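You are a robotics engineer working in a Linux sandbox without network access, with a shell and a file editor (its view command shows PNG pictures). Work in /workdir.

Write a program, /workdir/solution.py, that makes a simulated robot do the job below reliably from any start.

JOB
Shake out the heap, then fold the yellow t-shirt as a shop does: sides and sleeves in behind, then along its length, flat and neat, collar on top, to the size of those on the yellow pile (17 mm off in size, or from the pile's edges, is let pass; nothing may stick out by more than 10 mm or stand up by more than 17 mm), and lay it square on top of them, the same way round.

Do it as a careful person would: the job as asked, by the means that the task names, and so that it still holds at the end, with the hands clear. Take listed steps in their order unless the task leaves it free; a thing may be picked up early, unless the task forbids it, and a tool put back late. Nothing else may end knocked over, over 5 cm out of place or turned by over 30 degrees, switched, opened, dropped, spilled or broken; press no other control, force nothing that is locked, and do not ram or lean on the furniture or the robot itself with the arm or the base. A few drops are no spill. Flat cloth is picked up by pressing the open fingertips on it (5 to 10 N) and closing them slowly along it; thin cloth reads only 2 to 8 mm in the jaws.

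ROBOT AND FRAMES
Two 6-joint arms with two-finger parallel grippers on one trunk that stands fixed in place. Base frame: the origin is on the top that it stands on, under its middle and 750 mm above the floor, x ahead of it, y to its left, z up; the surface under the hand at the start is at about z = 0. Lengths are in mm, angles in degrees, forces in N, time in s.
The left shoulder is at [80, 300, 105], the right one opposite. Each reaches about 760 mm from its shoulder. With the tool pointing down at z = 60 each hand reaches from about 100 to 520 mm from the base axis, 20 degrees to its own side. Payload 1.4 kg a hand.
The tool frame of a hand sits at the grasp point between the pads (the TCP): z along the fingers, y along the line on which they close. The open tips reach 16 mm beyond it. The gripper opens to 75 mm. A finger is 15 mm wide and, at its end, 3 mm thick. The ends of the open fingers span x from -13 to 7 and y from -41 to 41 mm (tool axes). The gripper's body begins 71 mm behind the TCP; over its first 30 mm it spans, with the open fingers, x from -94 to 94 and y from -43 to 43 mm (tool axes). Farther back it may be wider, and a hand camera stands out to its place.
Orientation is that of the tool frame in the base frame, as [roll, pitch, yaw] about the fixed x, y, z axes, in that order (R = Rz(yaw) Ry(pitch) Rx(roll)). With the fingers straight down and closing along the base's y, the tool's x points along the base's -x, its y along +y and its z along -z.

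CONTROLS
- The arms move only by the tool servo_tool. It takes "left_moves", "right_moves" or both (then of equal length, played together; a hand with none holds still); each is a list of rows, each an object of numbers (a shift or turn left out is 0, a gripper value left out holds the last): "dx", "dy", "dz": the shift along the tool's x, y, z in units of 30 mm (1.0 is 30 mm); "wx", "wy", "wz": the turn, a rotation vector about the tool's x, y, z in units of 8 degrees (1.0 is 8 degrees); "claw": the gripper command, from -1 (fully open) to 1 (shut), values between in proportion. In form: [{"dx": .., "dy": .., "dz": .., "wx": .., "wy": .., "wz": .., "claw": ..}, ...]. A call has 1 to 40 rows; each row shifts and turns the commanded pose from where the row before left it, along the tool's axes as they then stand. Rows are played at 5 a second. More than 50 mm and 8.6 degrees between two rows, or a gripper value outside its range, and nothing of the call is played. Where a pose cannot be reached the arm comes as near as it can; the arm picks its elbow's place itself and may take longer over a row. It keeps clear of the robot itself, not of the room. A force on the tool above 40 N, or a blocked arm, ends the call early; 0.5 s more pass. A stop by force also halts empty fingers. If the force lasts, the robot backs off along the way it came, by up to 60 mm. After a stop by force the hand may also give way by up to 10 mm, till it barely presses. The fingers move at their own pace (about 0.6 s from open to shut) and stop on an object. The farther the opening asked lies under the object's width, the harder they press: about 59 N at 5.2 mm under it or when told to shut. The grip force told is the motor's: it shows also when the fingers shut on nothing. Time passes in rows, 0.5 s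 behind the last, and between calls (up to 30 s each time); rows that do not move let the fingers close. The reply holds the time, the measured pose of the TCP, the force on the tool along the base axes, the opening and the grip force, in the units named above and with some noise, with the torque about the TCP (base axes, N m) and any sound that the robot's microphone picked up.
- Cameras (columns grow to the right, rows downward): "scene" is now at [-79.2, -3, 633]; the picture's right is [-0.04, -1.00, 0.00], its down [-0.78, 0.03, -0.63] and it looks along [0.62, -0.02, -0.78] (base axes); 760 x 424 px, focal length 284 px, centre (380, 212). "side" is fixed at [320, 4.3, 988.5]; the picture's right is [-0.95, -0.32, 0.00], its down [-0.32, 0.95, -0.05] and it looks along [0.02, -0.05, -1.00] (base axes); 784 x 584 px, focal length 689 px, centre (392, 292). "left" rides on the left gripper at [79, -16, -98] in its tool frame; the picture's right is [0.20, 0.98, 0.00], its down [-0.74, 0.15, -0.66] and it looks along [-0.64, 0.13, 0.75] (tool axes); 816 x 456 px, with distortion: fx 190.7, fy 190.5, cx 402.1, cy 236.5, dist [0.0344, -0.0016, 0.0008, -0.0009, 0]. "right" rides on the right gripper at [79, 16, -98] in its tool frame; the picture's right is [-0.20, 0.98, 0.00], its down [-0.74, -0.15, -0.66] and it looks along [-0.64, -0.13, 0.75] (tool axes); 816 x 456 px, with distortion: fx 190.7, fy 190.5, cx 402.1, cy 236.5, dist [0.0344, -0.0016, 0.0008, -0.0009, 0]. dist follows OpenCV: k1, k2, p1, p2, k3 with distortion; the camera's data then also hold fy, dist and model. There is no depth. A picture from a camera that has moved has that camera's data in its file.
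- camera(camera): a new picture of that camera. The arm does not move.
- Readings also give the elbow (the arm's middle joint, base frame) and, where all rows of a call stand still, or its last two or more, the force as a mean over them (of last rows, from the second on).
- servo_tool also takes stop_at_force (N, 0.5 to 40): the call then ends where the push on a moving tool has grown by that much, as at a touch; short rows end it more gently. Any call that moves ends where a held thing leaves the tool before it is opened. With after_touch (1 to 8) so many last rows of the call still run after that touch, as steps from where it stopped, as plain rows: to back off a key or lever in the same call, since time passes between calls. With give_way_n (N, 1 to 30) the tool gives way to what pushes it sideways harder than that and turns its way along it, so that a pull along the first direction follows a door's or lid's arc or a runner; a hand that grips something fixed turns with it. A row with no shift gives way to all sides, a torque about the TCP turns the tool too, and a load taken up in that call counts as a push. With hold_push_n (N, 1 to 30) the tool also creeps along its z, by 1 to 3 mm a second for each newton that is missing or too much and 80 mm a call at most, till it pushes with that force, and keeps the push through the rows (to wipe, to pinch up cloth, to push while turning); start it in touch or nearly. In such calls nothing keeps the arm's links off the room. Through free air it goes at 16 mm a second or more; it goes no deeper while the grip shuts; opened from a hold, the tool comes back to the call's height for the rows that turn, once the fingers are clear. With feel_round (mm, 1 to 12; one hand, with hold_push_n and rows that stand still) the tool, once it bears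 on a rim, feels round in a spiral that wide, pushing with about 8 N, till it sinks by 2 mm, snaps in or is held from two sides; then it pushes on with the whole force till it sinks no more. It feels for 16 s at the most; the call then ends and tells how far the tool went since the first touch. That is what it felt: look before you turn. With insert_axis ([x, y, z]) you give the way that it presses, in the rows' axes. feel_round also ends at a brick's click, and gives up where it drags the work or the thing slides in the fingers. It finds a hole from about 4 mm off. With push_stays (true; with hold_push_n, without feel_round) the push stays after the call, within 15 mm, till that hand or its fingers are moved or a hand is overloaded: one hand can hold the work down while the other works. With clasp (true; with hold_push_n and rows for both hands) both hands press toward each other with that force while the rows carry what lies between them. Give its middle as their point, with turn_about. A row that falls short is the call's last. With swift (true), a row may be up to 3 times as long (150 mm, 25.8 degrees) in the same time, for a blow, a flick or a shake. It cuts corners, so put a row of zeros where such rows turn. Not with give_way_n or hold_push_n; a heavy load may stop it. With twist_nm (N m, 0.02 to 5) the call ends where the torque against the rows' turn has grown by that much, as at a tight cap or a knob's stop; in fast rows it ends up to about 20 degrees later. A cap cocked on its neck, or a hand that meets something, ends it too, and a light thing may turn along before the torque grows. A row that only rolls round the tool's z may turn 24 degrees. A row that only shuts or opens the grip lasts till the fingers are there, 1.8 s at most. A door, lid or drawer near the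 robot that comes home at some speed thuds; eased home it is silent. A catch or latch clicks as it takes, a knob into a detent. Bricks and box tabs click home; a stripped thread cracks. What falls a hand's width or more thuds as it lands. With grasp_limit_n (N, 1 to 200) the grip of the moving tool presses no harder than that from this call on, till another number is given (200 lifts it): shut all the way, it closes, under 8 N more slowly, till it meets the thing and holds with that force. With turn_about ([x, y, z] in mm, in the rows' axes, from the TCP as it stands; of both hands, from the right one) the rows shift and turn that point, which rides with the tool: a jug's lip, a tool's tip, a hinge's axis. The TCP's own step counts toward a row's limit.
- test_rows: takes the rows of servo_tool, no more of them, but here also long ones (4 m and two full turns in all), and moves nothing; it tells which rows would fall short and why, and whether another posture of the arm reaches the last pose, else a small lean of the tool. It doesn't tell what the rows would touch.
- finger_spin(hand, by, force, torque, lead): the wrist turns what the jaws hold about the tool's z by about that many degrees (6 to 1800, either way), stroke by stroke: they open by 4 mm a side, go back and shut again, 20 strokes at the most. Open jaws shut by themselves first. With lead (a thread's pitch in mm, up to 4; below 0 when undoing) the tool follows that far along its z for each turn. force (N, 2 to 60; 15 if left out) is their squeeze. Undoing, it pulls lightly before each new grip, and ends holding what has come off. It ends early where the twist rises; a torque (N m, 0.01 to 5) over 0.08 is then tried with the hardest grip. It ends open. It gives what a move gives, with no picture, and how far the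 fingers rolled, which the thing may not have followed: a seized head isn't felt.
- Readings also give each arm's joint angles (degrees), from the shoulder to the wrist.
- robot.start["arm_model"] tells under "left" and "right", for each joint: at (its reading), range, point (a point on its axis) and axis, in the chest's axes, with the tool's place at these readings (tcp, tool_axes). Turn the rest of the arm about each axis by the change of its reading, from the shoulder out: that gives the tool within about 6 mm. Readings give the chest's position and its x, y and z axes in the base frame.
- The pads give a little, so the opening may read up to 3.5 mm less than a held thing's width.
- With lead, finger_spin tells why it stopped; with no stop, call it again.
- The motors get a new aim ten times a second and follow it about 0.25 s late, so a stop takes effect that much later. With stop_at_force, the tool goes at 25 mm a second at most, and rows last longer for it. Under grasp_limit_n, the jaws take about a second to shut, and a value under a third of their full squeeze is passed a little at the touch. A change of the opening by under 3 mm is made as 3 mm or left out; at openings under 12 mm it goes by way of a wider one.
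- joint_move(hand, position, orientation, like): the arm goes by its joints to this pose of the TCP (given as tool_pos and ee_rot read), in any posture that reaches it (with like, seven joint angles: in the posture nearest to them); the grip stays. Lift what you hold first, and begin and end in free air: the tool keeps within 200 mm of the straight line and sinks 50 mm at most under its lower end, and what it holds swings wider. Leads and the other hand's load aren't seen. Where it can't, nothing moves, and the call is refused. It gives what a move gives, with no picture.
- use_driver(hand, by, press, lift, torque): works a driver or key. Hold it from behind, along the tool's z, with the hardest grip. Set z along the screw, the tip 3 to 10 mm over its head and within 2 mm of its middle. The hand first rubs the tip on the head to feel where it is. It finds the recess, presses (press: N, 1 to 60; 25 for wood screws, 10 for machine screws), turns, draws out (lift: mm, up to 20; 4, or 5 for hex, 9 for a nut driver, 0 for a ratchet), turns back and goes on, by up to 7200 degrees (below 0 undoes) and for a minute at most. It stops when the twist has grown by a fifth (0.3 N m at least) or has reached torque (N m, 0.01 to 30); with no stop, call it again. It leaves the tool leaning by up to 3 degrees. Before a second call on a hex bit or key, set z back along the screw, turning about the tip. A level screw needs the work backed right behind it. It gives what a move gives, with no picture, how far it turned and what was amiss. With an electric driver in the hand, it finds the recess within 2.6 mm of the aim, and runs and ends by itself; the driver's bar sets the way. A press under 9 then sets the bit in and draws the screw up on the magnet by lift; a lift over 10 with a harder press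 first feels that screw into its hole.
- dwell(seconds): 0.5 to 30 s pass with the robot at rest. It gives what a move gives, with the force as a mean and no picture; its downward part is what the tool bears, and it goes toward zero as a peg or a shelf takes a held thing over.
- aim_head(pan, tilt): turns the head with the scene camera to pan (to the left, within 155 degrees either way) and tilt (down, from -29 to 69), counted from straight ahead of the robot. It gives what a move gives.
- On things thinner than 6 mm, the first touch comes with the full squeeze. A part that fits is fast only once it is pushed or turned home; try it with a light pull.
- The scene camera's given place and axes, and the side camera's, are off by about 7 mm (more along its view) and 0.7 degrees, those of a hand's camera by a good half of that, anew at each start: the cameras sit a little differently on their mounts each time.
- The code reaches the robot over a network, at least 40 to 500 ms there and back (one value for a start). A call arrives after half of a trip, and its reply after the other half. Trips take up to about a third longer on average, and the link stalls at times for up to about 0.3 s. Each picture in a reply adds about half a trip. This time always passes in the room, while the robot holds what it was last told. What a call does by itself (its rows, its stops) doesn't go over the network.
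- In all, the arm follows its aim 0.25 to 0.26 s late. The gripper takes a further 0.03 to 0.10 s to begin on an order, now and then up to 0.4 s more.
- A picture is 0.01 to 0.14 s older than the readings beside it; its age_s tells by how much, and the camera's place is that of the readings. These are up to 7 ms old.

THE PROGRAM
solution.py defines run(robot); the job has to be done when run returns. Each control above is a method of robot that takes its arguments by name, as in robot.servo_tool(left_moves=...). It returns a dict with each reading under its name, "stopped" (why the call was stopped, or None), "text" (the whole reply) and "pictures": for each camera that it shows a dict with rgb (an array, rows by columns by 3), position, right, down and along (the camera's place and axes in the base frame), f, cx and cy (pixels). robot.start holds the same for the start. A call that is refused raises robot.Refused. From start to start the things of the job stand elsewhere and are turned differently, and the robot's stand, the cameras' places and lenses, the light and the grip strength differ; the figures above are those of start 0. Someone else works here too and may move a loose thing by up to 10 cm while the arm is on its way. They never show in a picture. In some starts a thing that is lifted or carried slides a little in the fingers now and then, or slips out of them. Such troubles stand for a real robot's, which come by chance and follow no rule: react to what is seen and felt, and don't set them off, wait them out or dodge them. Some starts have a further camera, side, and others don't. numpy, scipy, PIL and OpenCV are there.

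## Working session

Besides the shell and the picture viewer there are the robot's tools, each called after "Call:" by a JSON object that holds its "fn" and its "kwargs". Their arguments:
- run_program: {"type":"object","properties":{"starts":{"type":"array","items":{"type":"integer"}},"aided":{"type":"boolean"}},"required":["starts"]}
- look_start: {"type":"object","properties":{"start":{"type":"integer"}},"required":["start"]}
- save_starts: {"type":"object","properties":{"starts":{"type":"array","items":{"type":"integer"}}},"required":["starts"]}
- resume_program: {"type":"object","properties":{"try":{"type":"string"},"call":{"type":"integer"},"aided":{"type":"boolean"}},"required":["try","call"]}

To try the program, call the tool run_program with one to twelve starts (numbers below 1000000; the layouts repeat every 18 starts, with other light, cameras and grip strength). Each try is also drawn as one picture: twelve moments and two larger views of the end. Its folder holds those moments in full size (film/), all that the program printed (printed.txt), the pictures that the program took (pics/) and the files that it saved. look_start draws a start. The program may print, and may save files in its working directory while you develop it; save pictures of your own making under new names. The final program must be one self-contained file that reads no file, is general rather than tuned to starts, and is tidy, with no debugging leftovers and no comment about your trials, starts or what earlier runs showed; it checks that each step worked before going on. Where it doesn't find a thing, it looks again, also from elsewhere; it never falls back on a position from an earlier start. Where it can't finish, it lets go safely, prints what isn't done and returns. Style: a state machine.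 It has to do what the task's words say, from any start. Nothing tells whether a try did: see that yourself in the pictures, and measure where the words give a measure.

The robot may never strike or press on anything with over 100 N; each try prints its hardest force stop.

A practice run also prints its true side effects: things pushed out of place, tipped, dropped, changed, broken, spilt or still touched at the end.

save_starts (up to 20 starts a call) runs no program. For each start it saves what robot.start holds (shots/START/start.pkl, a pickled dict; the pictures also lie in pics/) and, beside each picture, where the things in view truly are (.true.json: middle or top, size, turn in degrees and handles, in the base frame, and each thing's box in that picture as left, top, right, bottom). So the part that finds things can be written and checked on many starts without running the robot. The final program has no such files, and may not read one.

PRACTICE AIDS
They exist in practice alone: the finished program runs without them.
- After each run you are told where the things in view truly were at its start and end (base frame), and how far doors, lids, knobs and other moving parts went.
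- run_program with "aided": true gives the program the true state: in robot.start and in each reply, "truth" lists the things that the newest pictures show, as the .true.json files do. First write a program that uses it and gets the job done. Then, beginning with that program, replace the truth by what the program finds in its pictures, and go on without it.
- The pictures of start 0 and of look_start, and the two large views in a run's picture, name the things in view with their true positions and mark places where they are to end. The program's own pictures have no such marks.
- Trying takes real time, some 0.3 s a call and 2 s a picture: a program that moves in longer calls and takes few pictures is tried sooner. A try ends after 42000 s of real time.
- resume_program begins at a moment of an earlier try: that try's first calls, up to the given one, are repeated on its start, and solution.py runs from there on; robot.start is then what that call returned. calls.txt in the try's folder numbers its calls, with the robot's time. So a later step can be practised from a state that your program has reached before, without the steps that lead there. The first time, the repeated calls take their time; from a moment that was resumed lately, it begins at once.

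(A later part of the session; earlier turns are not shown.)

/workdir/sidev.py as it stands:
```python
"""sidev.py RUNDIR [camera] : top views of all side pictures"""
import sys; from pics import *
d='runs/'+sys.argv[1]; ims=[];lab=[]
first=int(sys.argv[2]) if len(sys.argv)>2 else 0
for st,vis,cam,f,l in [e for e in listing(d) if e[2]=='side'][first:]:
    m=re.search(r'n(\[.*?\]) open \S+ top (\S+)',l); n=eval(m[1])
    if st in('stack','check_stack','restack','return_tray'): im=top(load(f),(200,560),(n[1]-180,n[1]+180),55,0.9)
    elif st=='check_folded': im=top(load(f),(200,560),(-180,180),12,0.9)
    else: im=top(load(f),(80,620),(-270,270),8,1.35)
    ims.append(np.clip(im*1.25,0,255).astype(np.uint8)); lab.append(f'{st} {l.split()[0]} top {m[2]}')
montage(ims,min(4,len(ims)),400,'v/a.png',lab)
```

```bash
cd /workdir && cut -c1-215 runs/056_start153/log.txt; python sidev.py 056_start153
```

```text
edges [(1, 505.804729599143), (91, 429.30711816622227), (-179, 263.98490232222986), (-89, 895.6439849264167)] pile [292, -414] -11 [227.5 185.6]
= spread t=0 #0
 #1 [129s t=162.5]    | l40 [131,146,92] e[-199,-174,-138] a[21,2,4] F[1,1,-3] g24.2/0 | r40 [131,-147,93] e[-199,173,-137] a[26,-2,-4] F[0,-1,-2] g24.1/0
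 #2 [141s t=164.9]    | l7 [329,323,231] e[-1,3,1] a[21,2,4] F[-3,0,-4] g24.2/0 | r7 [329,-319,230] e[-1,1,0] a[26,-2,-4] F[-2,1,-3] g24.1/0
= check_spread t=164.9 #2
 #3 [141s t=] camera side  [[130,-144,10],[121,150,13],[453,243,10],[429,-161,1]] n[521,16,-24] open 0.9 top 25.0
 #4 [143s t=166.9] aim_head  
 #5 [143s t=] camera scene  [[130,-144,10],[121,150,13],[453,243,10],[429,-161,1]] n[521,16,-24] open 0.9 top 25.0
=   spread [406, 154, 242, 192, 3] [112, 5]
= fold_side t=166.9 #5
 #6 [144s t=] camera scene  [[130,-144,10],[121,150,13],[453,243,10],[429,-161,1]] n[521,16,-24] open 0.9 top 25.0
 #7 [148s t=172.1]    | l14 [418,248,53] e[2,3,5] a[5,0,5] F[-2,1,1] g30.2/0 | r14 [154,152,52] e[4,-2,4] a[0,0,0] F[-2,-9,-2] g30.1/0
 #8 [149s t=] camera left 
 #9 [150s t=] camera right 
    match left [415, 245] offset [2, -10] level 0 moved 11
    match right [150, 154] offset [24, -30] level 0 moved 38
 #10 [172s t=175.4]    | l7 [419,236,16] e[3,2,12] a[5,0,5] F[1,1,7] g30.1/0 | r7 [176,123,21] e[2,-1,22] a[0,0,0] F[2,3,9] g30.2/0
    match left [415, 245] offset [2, -10] level -3 moved 0
    match right [150, 154] offset [24, -32] level 3 moved 2
 #11 [356s t=186.4]    | l3 [421,232,16] e[7,-2,14] a[5,0,5] F[0,0,6] g2.1/24 | r3 [175,123,20] e[2,-1,18] a[0,0,0] F[1,-1,6] g2.9/8
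 #12 [416s t=190.4]    | l14 [440,-11,34] e[3,2,6] a[18,7,5] F[6,-6,1] g2.0/24 | r14 [182,13,30] e[3,-1,2] a[1,23,0] F[1,2,2] g2.9/7
 #13 [457s t=194.3]    | l15 [330,322,229] e[0,2,-1] a[26,2,4] F[0,0,-2] g22.0/0 | r15 [330,-323,232] e[0,-3,2] a[26,-2,-4] F[2,2,3] g22.3/0
= fold_side t=194.3 #13
 #14 [458s t=] camera scene  [[130,-145,9],[131,23,25],[446,-45,24],[429,-161,1]] n[517,19,-23] open 0.68 top 30.0
 #15 [462s t=198.9]    | l14 [156,-145,48] e[5,1,2] a[-9,-3,20] F[-3,6,-1] g30.9/0 | r14 [452,-178,56] e[1,-4,4] a[10,0,-2] F[1,0,0] g28.1/0
 #16 [463s t=] camera right 
 #17 [464s t=] camera left 
    match right [433, -156] offset [18, -12] level 3 moved 6
    match left [150, -135] offset [16, 12] level -3 moved 27
 #18 [487s t=202.2]    | l7 [167,-124,20] e[1,-2,22] a[-9,-3,20] F[3,-2,10] g31.1/1 | r7 [456,-171,16] e[5,-2,10] a[10,0,-2] F[1,0,3] g28.1/0
    match right [433, -156] offset [18, -12] level -3 moved 0
    match left [150, -135] offset [18, 10] level 1 moved 2
 #19 [583s t=208.9]    | l3 [166,-123,20] e[0,-1,18] a[-9,-3,20] F[-1,2,6] g2.2/60 | r3 [457,-164,15] e[10,2,15] a[10,0,-2] F[-2,-1,3] g2.7/60
 #20 [624s t=211.8]    | l10 [166,-28,29] e[3,0,1] a[-9,-21,20] F[2,-2,1] g2.2/60 | r10 [453,-27,34] e[3,-3,6] a[17,-14,-2] F[-4,-4,0] g2.7/60
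 #21 [674s t=215.9]    | l15 [329,322,231] e[-1,2,1] a[26,2,4] F[-1,1,0] g22.1/0 | r15 [330,-324,230] e[0,-4,0] a[26,-2,-4] F[2,0,3] g21.6/0
= fold_length t=215.9 #21
 #22 [675s t=] camera side  [[134,-51,34],[131,14,25],[443,-48,15],[438,-35,43]] n[515,17,-22] open 0.48 top 43.0
 #23 [676s t=] camera scene  [[134,-51,34],[131,14,25],[443,-48,15],[438,-35,43]] n[515,17,-22] open 0.48 top 43.0
=   strip [424, 87, 1] [104, 5] [[75, -81], [89, -87], [91, -89], [91, -89]]
 #24 [680s t=221.3]    | l17 [132,75,50] e[2,0,0] a[-12,-31,-107] F[-1,-1,1] g37.1/0 | r17 [135,-69,48] e[1,-2,2] a[-12,35,109] F[0,0,2] g37.9/0
 #25 [681s t=] camera left 
 #26 [682s t=] camera right 
    match left [112, 65] offset [20, 20] level 1 moved 9
    match right [116, -56] offset [18, -33] level -3 moved 21
 #27 [698s t=224.4]    | l6 [136,82,14] e[5,-2,3] a[-12,-31,-107] F[0,-1,4] g37.1/0 | r6 [136,-90,9] e[2,-1,2] a[-12,35,109] F[-2,-1,1] g37.9/0
 #28 [714s t=225.5]    | l1 [138,77,14] e[7,-7,8] a[-12,-31,-107] F[0,1,4] g37.1/0 | r1 [136,-90,8] e[2,-1,9] a[-12,35,109] F[-1,-6,10] g38.1/0
    match left [112, 65] offset [16, 12] level -5 moved 8
    match right [116, -56] offset [15, -26] level -11 moved 8
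 #29 [728s t=226.6]    | l1 [134,86,23] e[3,2,-2] a[-12,-31,-107] F[0,0,-2] g37.1/0 | r1 [134,-92,20] e[0,-4,-1] a[-12,35,109] F[-1,-1,-1] g37.9/0
 #30 [750s t=228.4]    | l5 [134,70,11] e[6,-7,7] a[-11,-36,-107] F[1,0,3] g37.1/0 | r5 [134,-82,8] e[3,-1,9] a[-12,35,109] F[0,-6,12] g38.1/1
 #31 [812s t=240.0]    | l4 [134,69,13] e[12,-15,11] a[-12,-31,-107] F[0,0,3] g4.1/7 | r4 [137,-73,7] e[9,7,8] a[-12,35,109] F[1,0,4] g3.2/61
 #32 [833s t=244.1]    | l16 [366,78,114] e[0,1,1] a[-3,-32,-96] F[-4,0,-1] g3.8/7 | r16 [365,-72,113] e[-2,-1,4] a[-1,35,98] F[-3,0,-1] g3.2/60
 #33 [835s t=] camera side  [[363,-43,113],[391,33,91],[372,-59,15],[366,-46,44]] n[460,10,2] open 0.27 top 127.0
 #34 [839s t=] camera left 
 #35 [843s t=] camera right 
=   corners [[343, 70], [327, -92]] across [55, -56]
 #36 [853s t=247.0]    | l3 [418,68,67] e[0,1,3] a[1,-35,-96] F[-3,0,-1] g3.8/6 | r3 [417,-81,66] e[-2,0,5] a[-1,35,98] F[-2,0,0] g3.2/60
 #37 [856s t=] camera side  [[417,-54,65],[436,26,35],[372,-59,14],[387,-53,29]] n[460,10,2] open 0.25 top 80.0
 #38 [860s t=] camera left 
 #39 [865s t=] camera right 
=   corners [[346, 66], [338, -77]] across [55, -56]
 #40 [881s t=253.7]    | l21 [331,320,232] e[1,0,2] a[26,2,4] F[3,1,2] g21.8/0 | r21 [331,-323,232] e[1,-3,2] a[26,-2,-4] F[1,1,0] g22.1/0
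= check_folded t=253.7 #40
 #41 [882s t=] camera side  [[484,-33,18],[449,29,4],[379,-59,14],[405,-50,21]] n[463,12,2] open 0.25 top 44.0
 #42 [882s t=] camera scene  [[484,-33,18],[449,29,4],[379,-59,14],[405,-50,21]] n[463,12,2] open 0.25 top 44.0
=   bundle [217, 178, 188] [372, 1] pile [228, 186]
= fetch_tray t=253.7 #42
 #43 [883s t=256.7]    | l5 [268,322,399] e[-2,2,-1] a[62,6,5] F[0,0,-1] g21.8/0 | r5 [268,-323,402] e[-2,-3,2] a[62,-6,-5] F[-1,-2,-5] g22.1/0
 #44 [884s t=258.6] aim_head  
 #45 [885s t=] camera scene  [[484,-33,18],[449,29,4],[379,-59,14],[405,-50,21]] n[463,12,2] open 0.25 top 44.0
 #46 [886s t=262.2]    | r11 [286,-559,70] e[0,-1,4] a[5,15,-10] F[-3,2,0] g22.1/0
 #47 [887s t=] camera right 
= TROUBLE Trouble the tray's rim is not where it was seen | line ['slide_tray']
 #48 [888s t=264.4]    | l3 [268,322,464] e[-2,2,-1] a[69,7,5] F[0,0,-3] g30.0/0 | r3 [287,-560,132] e[1,-2,1] a[12,8,-10] F[3,-4,1] g30.1/0
 #49 [889s t=266.5]    | l6 [329,322,232] e[-1,2,2] a[26,2,4] F[0,0,0] g30.0/0
 #50 [890s t=268.5]    | r6 [329,-322,231] e[-1,-2,1] a[26,-2,-4] F[-3,0,-4] g30.1/0
= fetch_tray t=268.5 #50
 #51 [891s t=270.7]    | l5 [269,322,401] e[-1,2,1] a[62,6,5] F[0,1,3] g30.0/0 | r5 [268,-322,400] e[-2,-2,0] a[62,-6,-5] F[1,2,-2] g30.1/0
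 #52 [892s t=] camera scene  [[484,-33,18],[449,29,4],[379,-59,14],[405,-50,21]] n[463,12,2] open 0.25 top 44.0
 #53 [893s t=274.3]    | r11 [282,-560,71] e[-3,-2,5] a[6,15,-11] F[-3,4,-2] g21.1/0
 #54 [894s t=] camera right 
= TROUBLE Trouble the tray's rim is not where it was seen | line ['slide_tray']
= STOP
= END t=274.3 real 894
```

View /workdir/v/a.png

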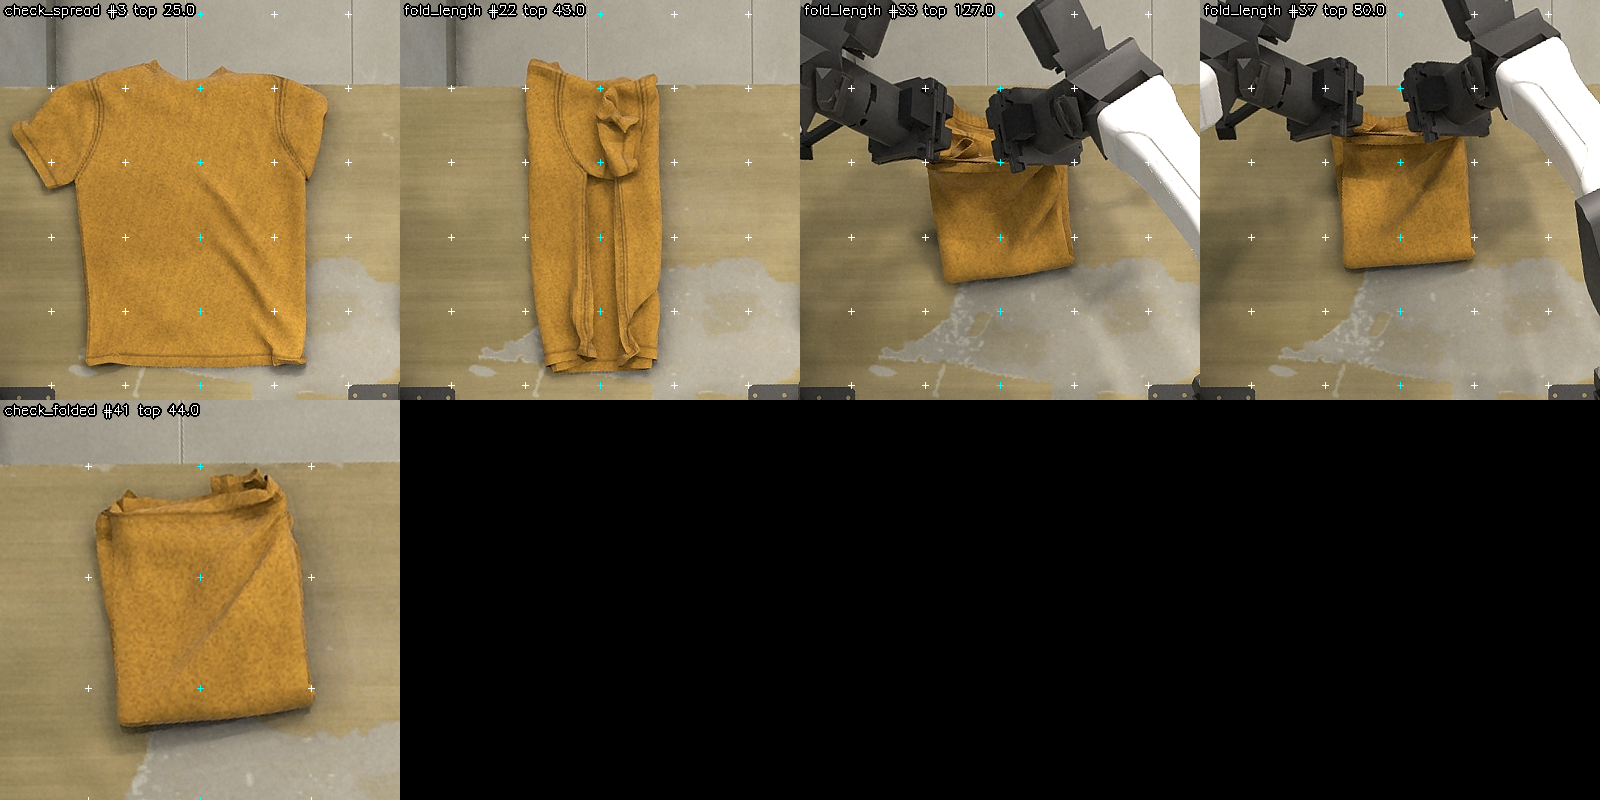

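```bash
cd /workdir && ls && wc -l src/*.py && cat src/a_arm.py src/b_motion.py
```

```text
__pycache__
chk.py
cls.py
compl.py
dev.py
devx.py
dry.py
dry2.py
dryx.py
ends.py
fake.py
fitballs.py
foldv.py
hangs.py
hangv.py
hemstat.py
hemv.py
hs.py
kin.py
kintest.py
last.py
lastpics.py
montage.py
ov.py
pics
pics.py
probe.py
pt.py
runs
sheet.py
shots
show.py
sidev.py
sl.sh
slots
slv.py
solution.py
src
stages.py
start0
stereo.py
sumlog.py
t1.py
t2.py
t3.py
t4.py
t5.py
t6.py
t7.py
t8.py
tops.py
touchz.py
v
vis.py
  136 src/a_arm.py
  249 src/b_motion.py
  270 src/c_vision.py
  309 src/d_skills.py
  412 src/e_job.py
 1376 total
"""Shakes out a heaped t-shirt, folds it as a shop does and lays it on the pile of folded ones."""
import cv2
import numpy as np
from scipy import ndimage, optimize
from scipy.spatial.transform import Rotation

# ------------------------------------------------------------------ geometry

UP = np.array([0.0, 0.0, 1.0])


def unit(v):
    v = np.asarray(v, float)
    return v / np.maximum(np.linalg.norm(v, axis=-1, keepdims=True), 1e-9)


def direction(degrees):
    return np.array([np.cos(np.radians(degrees)), np.sin(np.radians(degrees))])


def bearing(v):
    return float(np.degrees(np.arctan2(v[1], v[0])))


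def wrap(degrees):
    return (degrees + 180.0) % 360.0 - 180.0


def at(xy, z):
    return np.array([xy[0], xy[1], z], float)


def turn2(degrees):
    c, s = direction(degrees)
    return np.array([[c, -s], [s, c]])


def rotation(vectors):
    """Rotation matrices for an array of rotation vectors in degrees."""
    vectors = np.asarray(vectors, float)
    return Rotation.from_rotvec(vectors.reshape(-1, 3), degrees=True).as_matrix().reshape(vectors.shape + (3,))


def rotation_vector(matrices):
    return Rotation.from_matrix(matrices).as_rotvec(degrees=True)


def attitude(heading, lean=0.0, toward=None):
    """A hand's attitude: the swing of its fingertips from straight down (x, y), and its heading.

    The fingers close across the heading, and the hand's camera rides behind it."""
    return np.append(lean * direction(heading if toward is None else toward), heading)


def tool_frame(swing, heading):
    nil = np.zeros_like(swing[..., 0])
    lean = rotation(np.stack([swing[..., 1], -swing[..., 0], nil], -1))
    return lean @ (rotation(np.asarray(heading)[..., None] * UP) * [-1, 1, -1])


def attitude_of(frame):
    z = frame[:, 2]
    swing = unit(z[:2]) * np.degrees(np.arccos(np.clip(-z[2], -1, 1)))
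    return np.append(swing, bearing(-tool_frame(swing, 0.0).T[0] @ frame[:, :2] * [-1, -1]))


# ------------------------------------------------------------------ the arms

HANDS = ("left", "right")
SIDE = {"left": 1.0, "right": -1.0}
OTHER = {"left": "right", "right": "left"}
UPPER_ARM, FOREARM, FOREARM_BEND, WRIST, HAND, HAND_OFFSET = 264.0, 252.2, 13.8, 74.0, 166.3, 44.0
JOINT_RANGE = np.array([[-148, 148], [-88, 118], [2, 175], [-88, 88], [-88, 88], [-118, 118]], float)
TIP = 16.0
# Balls (x, y, z, radius) that cover the gripper and its camera, in the left tool's frame.
HAND_BALLS = np.array([[-4, 0, 8, 10], [-8, 53, -36, 11], [-12, -52, -28, 14], [-82, 46, -57, 11],
                       [-85, -51, -60, 12], [-45, 0, -140, 30], [90, -20, -103, 10], [29, -10, -120, 8]], float)
# Radii of the balls on the wrist, its motor, the forearm's end, the forearm, the elbow and the upper arm.
ARM_RADII = np.array([41, 41, 56, 30, 54, 70, 43, 43], float)
BALL_RADII = np.concatenate([HAND_BALLS[:, 3], ARM_RADII])


def shoulder(hand):
    return np.array([60.0, 300.0 * SIDE[hand], 105.0])


def solve_arm(hand, pos, rot):
    """For arrays of tool poses: the room left to the joint limits, and the balls that cover the arm."""
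    x, z = rot[..., 0], rot[..., 2]
    base = shoulder(hand)
    wrist = pos - HAND * z - HAND_OFFSET * x
    w = wrist - base
    out = unit(w * [1, 1, 0])
    across = np.stack([-out[..., 1], out[..., 0], out[..., 2]], -1)
    pitch = np.arctan2((z * out).sum(-1), z[..., 2])
    pitch = np.where(pitch < -np.pi / 2, pitch + 2 * np.pi, pitch)
    sin, cos = np.sin(pitch)[..., None], np.cos(pitch)[..., None]
    r = (w * out).sum(-1) - 20.0 - WRIST * sin[..., 0]
    h = w[..., 2] - WRIST * cos[..., 0]
    span = np.hypot(r, h)
    bend = np.arccos(np.clip((span ** 2 - UPPER_ARM ** 2 - FOREARM ** 2) / (2 * UPPER_ARM * FOREARM), -1, 1))
    lift = np.arctan2(r, h) - np.arctan2(FOREARM * np.sin(bend), UPPER_ARM + FOREARM * np.cos(bend))
    unrolled = cos * out - sin * UP
    roll = np.arctan2((np.cross(unrolled, x) * z).sum(-1), (unrolled * x).sum(-1))
    joints = np.degrees(np.stack([np.arctan2(out[..., 1], out[..., 0]), lift, bend, pitch - lift - bend,
                                  np.arcsin(np.clip((z * across).sum(-1), -1, 1)), roll], -1))
    joints += [0, 0, FOREARM_BEND, -FOREARM_BEND, 0, 0]
    slack = np.minimum(joints - JOINT_RANGE[:, 0], JOINT_RANGE[:, 1] - joints).min(-1)
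    slack = np.minimum(slack, (UPPER_ARM + FOREARM - span) / 2)
    root = base + 20.0 * out
    elbow = root + UPPER_ARM * (np.sin(lift)[..., None] * out + np.cos(lift)[..., None] * UP)
    knuckle = wrist - WRIST * (sin * out + cos * UP)
    local = HAND_BALLS[:, :3] * [1, SIDE[hand], 1]
    on_hand = pos[..., None, :] + local @ np.swapaxes(rot, -1, -2)
    on_arm = np.stack([wrist, wrist - 62 * unrolled, knuckle, (2 * knuckle + elbow) / 3, (knuckle + 2 * elbow) / 3,
                       elbow, (2 * elbow + root) / 3, (elbow + 2 * root) / 3], -2)
    return slack, np.concatenate([on_hand, on_arm], -2)


def body_gap(hand, balls):
    """Distance of an arm from the head's post, the arms' bases and plates, and its own upper arm."""
    n = len(HAND_BALLS)
    x, y, z = balls[..., 0], balls[..., 1], balls[..., 2]
    post = np.minimum(np.hypot(x + 0.3 * z, y) - 34, np.sqrt(x * x + y * y + np.maximum(z - 71, 0) ** 2) - 48)
    ahead, above = (x - 60) ** 2, np.maximum(z - 95, 0) ** 2
    plates = np.sqrt(ahead + np.maximum(abs(abs(y) - 300) - 87, 0) ** 2 + z * z) - 68
    other = np.sqrt(ahead + (y + 300 * SIDE[hand]) ** 2 + above) - 73
    own = np.sqrt(ahead + (y - 300 * SIDE[hand]) ** 2 + above) - 73
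    gap = (np.minimum(post, other) - BALL_RADII).min(-1)
    gap = np.minimum(gap, (np.minimum(own, plates) - BALL_RADII)[..., :n + 3].min(-1))
    return np.minimum(gap, ball_gap(balls[..., :n, :], balls[..., -3:, :], BALL_RADII[:n], BALL_RADII[-3:]))


def ball_gap(a, b, radii_a=BALL_RADII, radii_b=BALL_RADII):
    square = (a * a).sum(-1)[..., :, None] + (b * b).sum(-1)[..., None, :] - 2 * a @ np.swapaxes(b, -1, -2)
    return (np.sqrt(np.maximum(square, 0)) - radii_a[:, None] - radii_b).min((-1, -2))


# ------------------------------------------------------------------ moving

OPEN_GAP = 75.0
EXTRA_LEAN = np.arange(-30.0, 116.0, 5.0)
EXTRA_TWIST = np.arange(-48.0, 49.0, 8.0)
SLACK_WANTED, GAP_WANTED = 7.0, 18.0
DETOURS = ((130.0, 20.0), (200.0, 60.0), (60.0, 110.0))


class Trouble(Exception):
    """A step did not work; the state machine looks afresh."""


class Blocked(Trouble):
    """The arms have no clear way for a move, so trying the same again is of no use."""


class Goal:
    """Where a hand is to be at the end of a leg. What is None stays; a firm attitude is not to be bent."""

    def __init__(self, pos=None, att=None, gap=None, firm=False, by=(0.0, 0.0, 0.0)):
        self.pos, self.att, self.gap, self.firm, self.by = pos, att, gap, firm, by

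    def pose_from(self, pos, att):
        return (pos if self.pos is None else self.pos) + self.by, att if self.att is None else self.att


class Leg:
    """A straight piece of a move, for one or both hands, at so many mm a row. A free leg may take a detour."""

    def __init__(self, goals, pace=46.0, rows=1, free=False):
        self.goals, self.pace, self.rows, self.free = goals, pace, rows, free


def radial(hand, pos):
    return unit(np.asarray(pos)[..., :2] - shoulder(hand)[:2])


def rows_needed(track, pace):
    """For each step of a track, the share of a row that its shift or its turn takes."""
    frames = tool_frame(track[:, 3:5], track[:, 5])
    turns = np.linalg.norm(rotation_vector(np.swapaxes(frames[:-1], 1, 2) @ frames[1:]), axis=1)
    return np.maximum(np.linalg.norm(np.diff(track[:, :3], axis=0), axis=1) / pace, turns / 8.3)


class Arms:
    """Plans and plays moves in the base frame, and keeps track of the commanded poses."""

    def __init__(self, robot):
        self.robot = robot
        self.reading = robot.start
        self.pos, self.att = {}, {}
        self.gap = {hand: OPEN_GAP if self.opening(hand) > 20 else 0.0 for hand in HANDS}
        self.walls = []
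        for hand in HANDS:
            self.adopt_reading(hand)

    def tcp(self, hand):
        return np.array(self.reading[hand + "_tool_pos"], float)

    def frame(self, hand):
        return Rotation.from_euler("xyz", self.reading[hand + "_ee_rot"], degrees=True).as_matrix()

    def opening(self, hand):
        return self.reading[hand + "_finger_gap"]

    def balls(self, hand):
        return solve_arm(hand, self.tcp(hand), self.frame(hand))[1]

    def adopt_reading(self, hand):
        self.pos[hand], self.att[hand] = self.tcp(hand), attitude_of(self.frame(hand))

    def strain(self, hand, pos, frame, other=None):
        """How far poses fall short of the wanted room to the joint limits, the robot and the room; 0 is fine."""
        slack, balls = solve_arm(hand, pos, frame)
        gap = body_gap(hand, balls)
        if other is not None:
            gap = np.minimum(gap, ball_gap(balls, other))
        gap = np.minimum(gap, (balls[..., 3:, 2] - BALL_RADII[3:]).min(-1))
        for normal, offset in self.walls:
            gap = np.minimum(gap, (offset - balls[..., :2] @ normal - np.minimum(BALL_RADII, 56)).min(-1))
        return np.maximum(np.maximum((SLACK_WANTED - slack) / SLACK_WANTED, (GAP_WANTED - gap) / GAP_WANTED), 0)

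    def leaned_clear(self, hand, pos, att, way):
        """The attitude with the least lean added in a direction that leaves the arm clear."""
        leans = np.arange(0, 120, 2.5)
        swings = att[:2] + leans[:, None] * way
        strain = self.strain(hand, pos, tool_frame(swings, np.full(len(leans), att[2])))
        return np.append(swings[np.argmin(strain + 2e-3 * leans)], att[2])

    def goal(self, hand, pos):
        """A goal at which the hand leans away from its shoulder, the more the higher it is."""
        return Goal(pos, attitude(bearing(radial(hand, pos)), max(0.21 * (pos[2] - 105), 10.0)))

    def stance(self, wishes, play=45.0):
        """For hands that are to pinch at (place, heading): the nearest clear attitudes with level fingertips."""
        turns, leans = (a.ravel() for a in np.meshgrid(np.linspace(-play, play, 19), np.arange(-10.0, 51.0, 5.0)))
        options = []
        for hand, (xy, heading) in wishes.items():
            atts = np.array([attitude(heading + turn, lean) for turn, lean in zip(turns, leans)])
            frames = tool_frame(atts[:, :2], atts[:, 2])
            strain = np.max([self.strain(hand, at(xy, z), frames) for z in (TIP, 55.0)], 0)
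            cost = 12 * strain + 12 * strain ** 2 + (turns / 30) ** 2 + (leans / 30) ** 2
            best = np.argsort(cost)[:170]
            options.append((atts[best], cost[best], solve_arm(hand, at(xy, TIP), frames[best])[1]))
        if len(options) == 1:
            return dict(zip(wishes, options[0][0]))
        (atts, cost, balls), (other_atts, other_cost, other_balls) = options
        crowding = np.maximum(1.4 - ball_gap(balls[:, None], other_balls) / GAP_WANTED, 0)
        total = cost[:, None] + other_cost + 12 * crowding + 12 * crowding ** 2
        first, second = np.unravel_index(total.argmin(), total.shape)
        return dict(zip(wishes, (atts[first], other_atts[second])))

    def sample(self, legs, start):
        """Cuts legs into short steps: for each hand the positions, the attitudes wished and their firmness."""
        hands = [hand for hand in HANDS if any(hand in leg.goals for leg in legs)]
        track = {hand: [np.concatenate([*start[hand], [1.0]])] for hand in hands}
        ends = []
        for leg in legs:
            last, new = {hand: track[hand][-1] for hand in hands}, {}
            for hand in hands:
                goal = leg.goals.get(hand, Goal(firm=last[hand][6] > 0))
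                new[hand] = np.concatenate([*goal.pose_from(last[hand][:3], last[hand][3:6]), [float(goal.firm)]])
                if not goal.firm:
                    new[hand][3:6] = self.leaned_clear(hand, new[hand][:3], new[hand][3:6], radial(hand, new[hand]))
                was, now = (bearing(radial(hand, row[:3])) for row in (last[hand], new[hand]))
                new[hand][5] = last[hand][5] + wrap(now - was) + wrap(new[hand][5] - now) - wrap(last[hand][5] - was)
            steps = int(max(max(np.linalg.norm(new[hand][:3] - last[hand][:3]) / 14,
                                np.linalg.norm(new[hand][3:6] - last[hand][3:6]) / 7) for hand in hands)) + 1
            for hand in hands:
                rows = np.linspace(last[hand], new[hand], steps + 1)[1:]
                rows[:-1, 6] = min(last[hand][6], new[hand][6]) if len(ends) else 0.0
                track[hand].extend(rows)
            ends.append(len(track[hands[0]]) - 1)
        return {hand: np.array(rows) for hand, rows in track.items()}, ends

    def ease(self, hand, track, other):
        """Leans and twists the hand along a track, as little as will keep the arm clear."""
        pos, att = track[:, :3], track[:, 3:6]
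        if self.strain(hand, pos, tool_frame(att[:, :2], att[:, 2]), other)[1:].max() == 0:
            return att
        out = radial(hand, pos)
        swing = att[:, None, None, :2] + EXTRA_LEAN[:, None, None] * out[:, None, None, :]
        frames = tool_frame(swing, att[:, None, None, 2] + EXTRA_TWIST).astype(np.float32)
        strain = self.strain(hand, pos[:, None, None, :], frames, None if other is None else other[:, None, None])
        bent = (EXTRA_LEAN[:, None] / 40) ** 2 + (EXTRA_TWIST / 25) ** 2
        cost = 40 * strain + 60 * strain ** 2 + bent * (1 + 3000 * track[:, 6, None, None])
        total, moves = cost[0] + 1e6 * bent, []
        shifts = [(i, j) for i in (0, -1, 1) for j in (0, -1, 1)]
        for step_cost in cost[1:]:
            padded = np.pad(total, 1, constant_values=1e12)
            options = np.stack([padded[1 + i:1 + i + bent.shape[0], 1 + j:1 + j + bent.shape[1]]
                                + 0.3 * (abs(i) + abs(j)) for i, j in shifts])
            moves.append(options.argmin(0))
            total = options.min(0) + step_cost
        cells = [np.array(np.unravel_index(total.argmin(), total.shape))]
        for move in moves[::-1]:
            cells.append(cells[-1] + shifts[move[tuple(cells[-1])]])
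        cells = np.array(cells[::-1])
        extra = np.stack([EXTRA_LEAN[cells[:, 0]], EXTRA_TWIST[cells[:, 1]]], -1)
        loose = np.flatnonzero(track[:-1, 6] == 0)
        extra[loose] = (extra[loose - 1] + 2 * extra[loose] + extra[loose + 1]) / 4
        return att + np.column_stack([extra[:, :1] * out, extra[:, 1]])

    def plan(self, legs, start=None):
        """Returns the tracks of the hands that move, the steps at which the legs end, and the worst strain."""
        start = start or {hand: (self.pos[hand], self.att[hand]) for hand in HANDS}
        tracks, ends = self.sample(legs, start)

        def arm_along(hand):
            if hand not in tracks:
                pos, att = start[hand]
                return np.repeat(solve_arm(hand, pos, tool_frame(att[:2], att[2]))[1][None], ends[-1] + 1, 0)
            track = tracks[hand]
            return solve_arm(hand, track[:, :3], tool_frame(track[:, 3:5], track[:, 5]))[1]

        for order, hand in enumerate(tracks):
            other = None if order == 0 and len(tracks) == 2 else arm_along(OTHER[hand])
            tracks[hand][:, 3:6] = self.ease(hand, tracks[hand], other)
        worst = 0.0
        for hand, track in tracks.items():
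            strain = self.strain(hand, track[:, :3], tool_frame(track[:, 3:5], track[:, 5]), arm_along(OTHER[hand]))
            worst = max(worst, float(np.where(strain > strain[0], strain, np.minimum(strain, 0.9))[1:].max()))
        return tracks, ends, worst

    def with_detours(self, legs, ahead, above):
        """The legs with a waypoint put into each free one, ahead of and above its end that is nearer the arm's base."""
        places, result = {hand: (self.pos[hand], self.att[hand]) for hand in HANDS}, []
        for leg in legs:
            ends = {hand: goal.pose_from(*places[hand]) for hand, goal in leg.goals.items()}
            if leg.free:
                nearer = {hand: min(places[hand], end, key=lambda pose: np.linalg.norm(pose[0] - shoulder(hand)))
                          for hand, end in ends.items()}
                result.append(Leg({hand: Goal(pos + [ahead, 0, above], att) for hand, (pos, att) in nearer.items()}))
            result.append(leg)
            places.update(ends)
        return result

    def move(self, legs, **options):
        tracks, ends, strain = self.plan(legs)
        direct = legs
        for detour in DETOURS if any(leg.free for leg in legs) else ():
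            if strain > 0.6:
                longer = self.with_detours(direct, *detour)
                plan = self.plan(longer)
                if plan[2] < strain:
                    legs, (tracks, ends, strain) = longer, plan
        if strain > 1.3:
            raise Blocked("no clear way for the arm")
        rows = {hand: [] for hand in tracks}
        first = 0
        for leg, last in zip(legs, ends):
            effort = np.max([rows_needed(track[first:last + 1], leg.pace) for track in tracks.values()], 0)
            clock = np.concatenate([[0], np.cumsum(effort + 1e-6)])
            count = max(leg.rows, int(np.ceil(clock[-1] - 1e-3)))
            for hand, track in tracks.items():
                goal = leg.goals.get(hand, Goal())
                gaps = np.linspace(self.gap[hand], self.gap[hand] if goal.gap is None else goal.gap, count + 1)[1:]
                for moment, gap in zip(np.linspace(0, clock[-1], count + 1)[1:], gaps):
                    pose = np.array([np.interp(moment, clock, track[first:last + 1, k]) for k in range(6)])
                    rows[hand].append(self.row_to(hand, pose[:3], pose[3:], gap))
            first = last
        self.play(rows, **options)

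    def row_to(self, hand, pos, att, gap):
        frame = tool_frame(self.att[hand][:2], self.att[hand][2])
        shift = frame.T @ (pos - self.pos[hand]) / 30.0
        turn = rotation_vector(frame.T @ tool_frame(att[:2], att[2])) / 8.0
        self.pos[hand], self.att[hand], self.gap[hand] = pos, att, gap
        values = [*shift, *turn, 1.0 - 2.0 * gap / OPEN_GAP]
        return {key: float(value) for key, value in zip(("dx", "dy", "dz", "wx", "wy", "wz", "claw"), values)}

    def play(self, rows, **options):
        count = len(next(iter(rows.values())))
        for first in range(0, count, 40):
            moves = {hand + "_moves": part[first:first + 40] for hand, part in rows.items()}
            self.reading = self.robot.servo_tool(**moves, **options)
            if self.reading["stopped"]:
                break
        pressing = {hand: self.pos[hand][2] < self.tcp(hand)[2] and self.pos[hand][2] < 70 for hand in rows}
        astray = [hand for hand in rows
                  if np.linalg.norm(self.tcp(hand) - self.pos[hand]) > (45 if pressing[hand] else 38)]
        if self.reading["stopped"] or astray:
            for hand in rows:
                self.adopt_reading(hand)
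                self.gap[hand] = self.opening(hand) if self.opening(hand) > 18 else 0.0
            raise Trouble("a move ended short of its goal")
```

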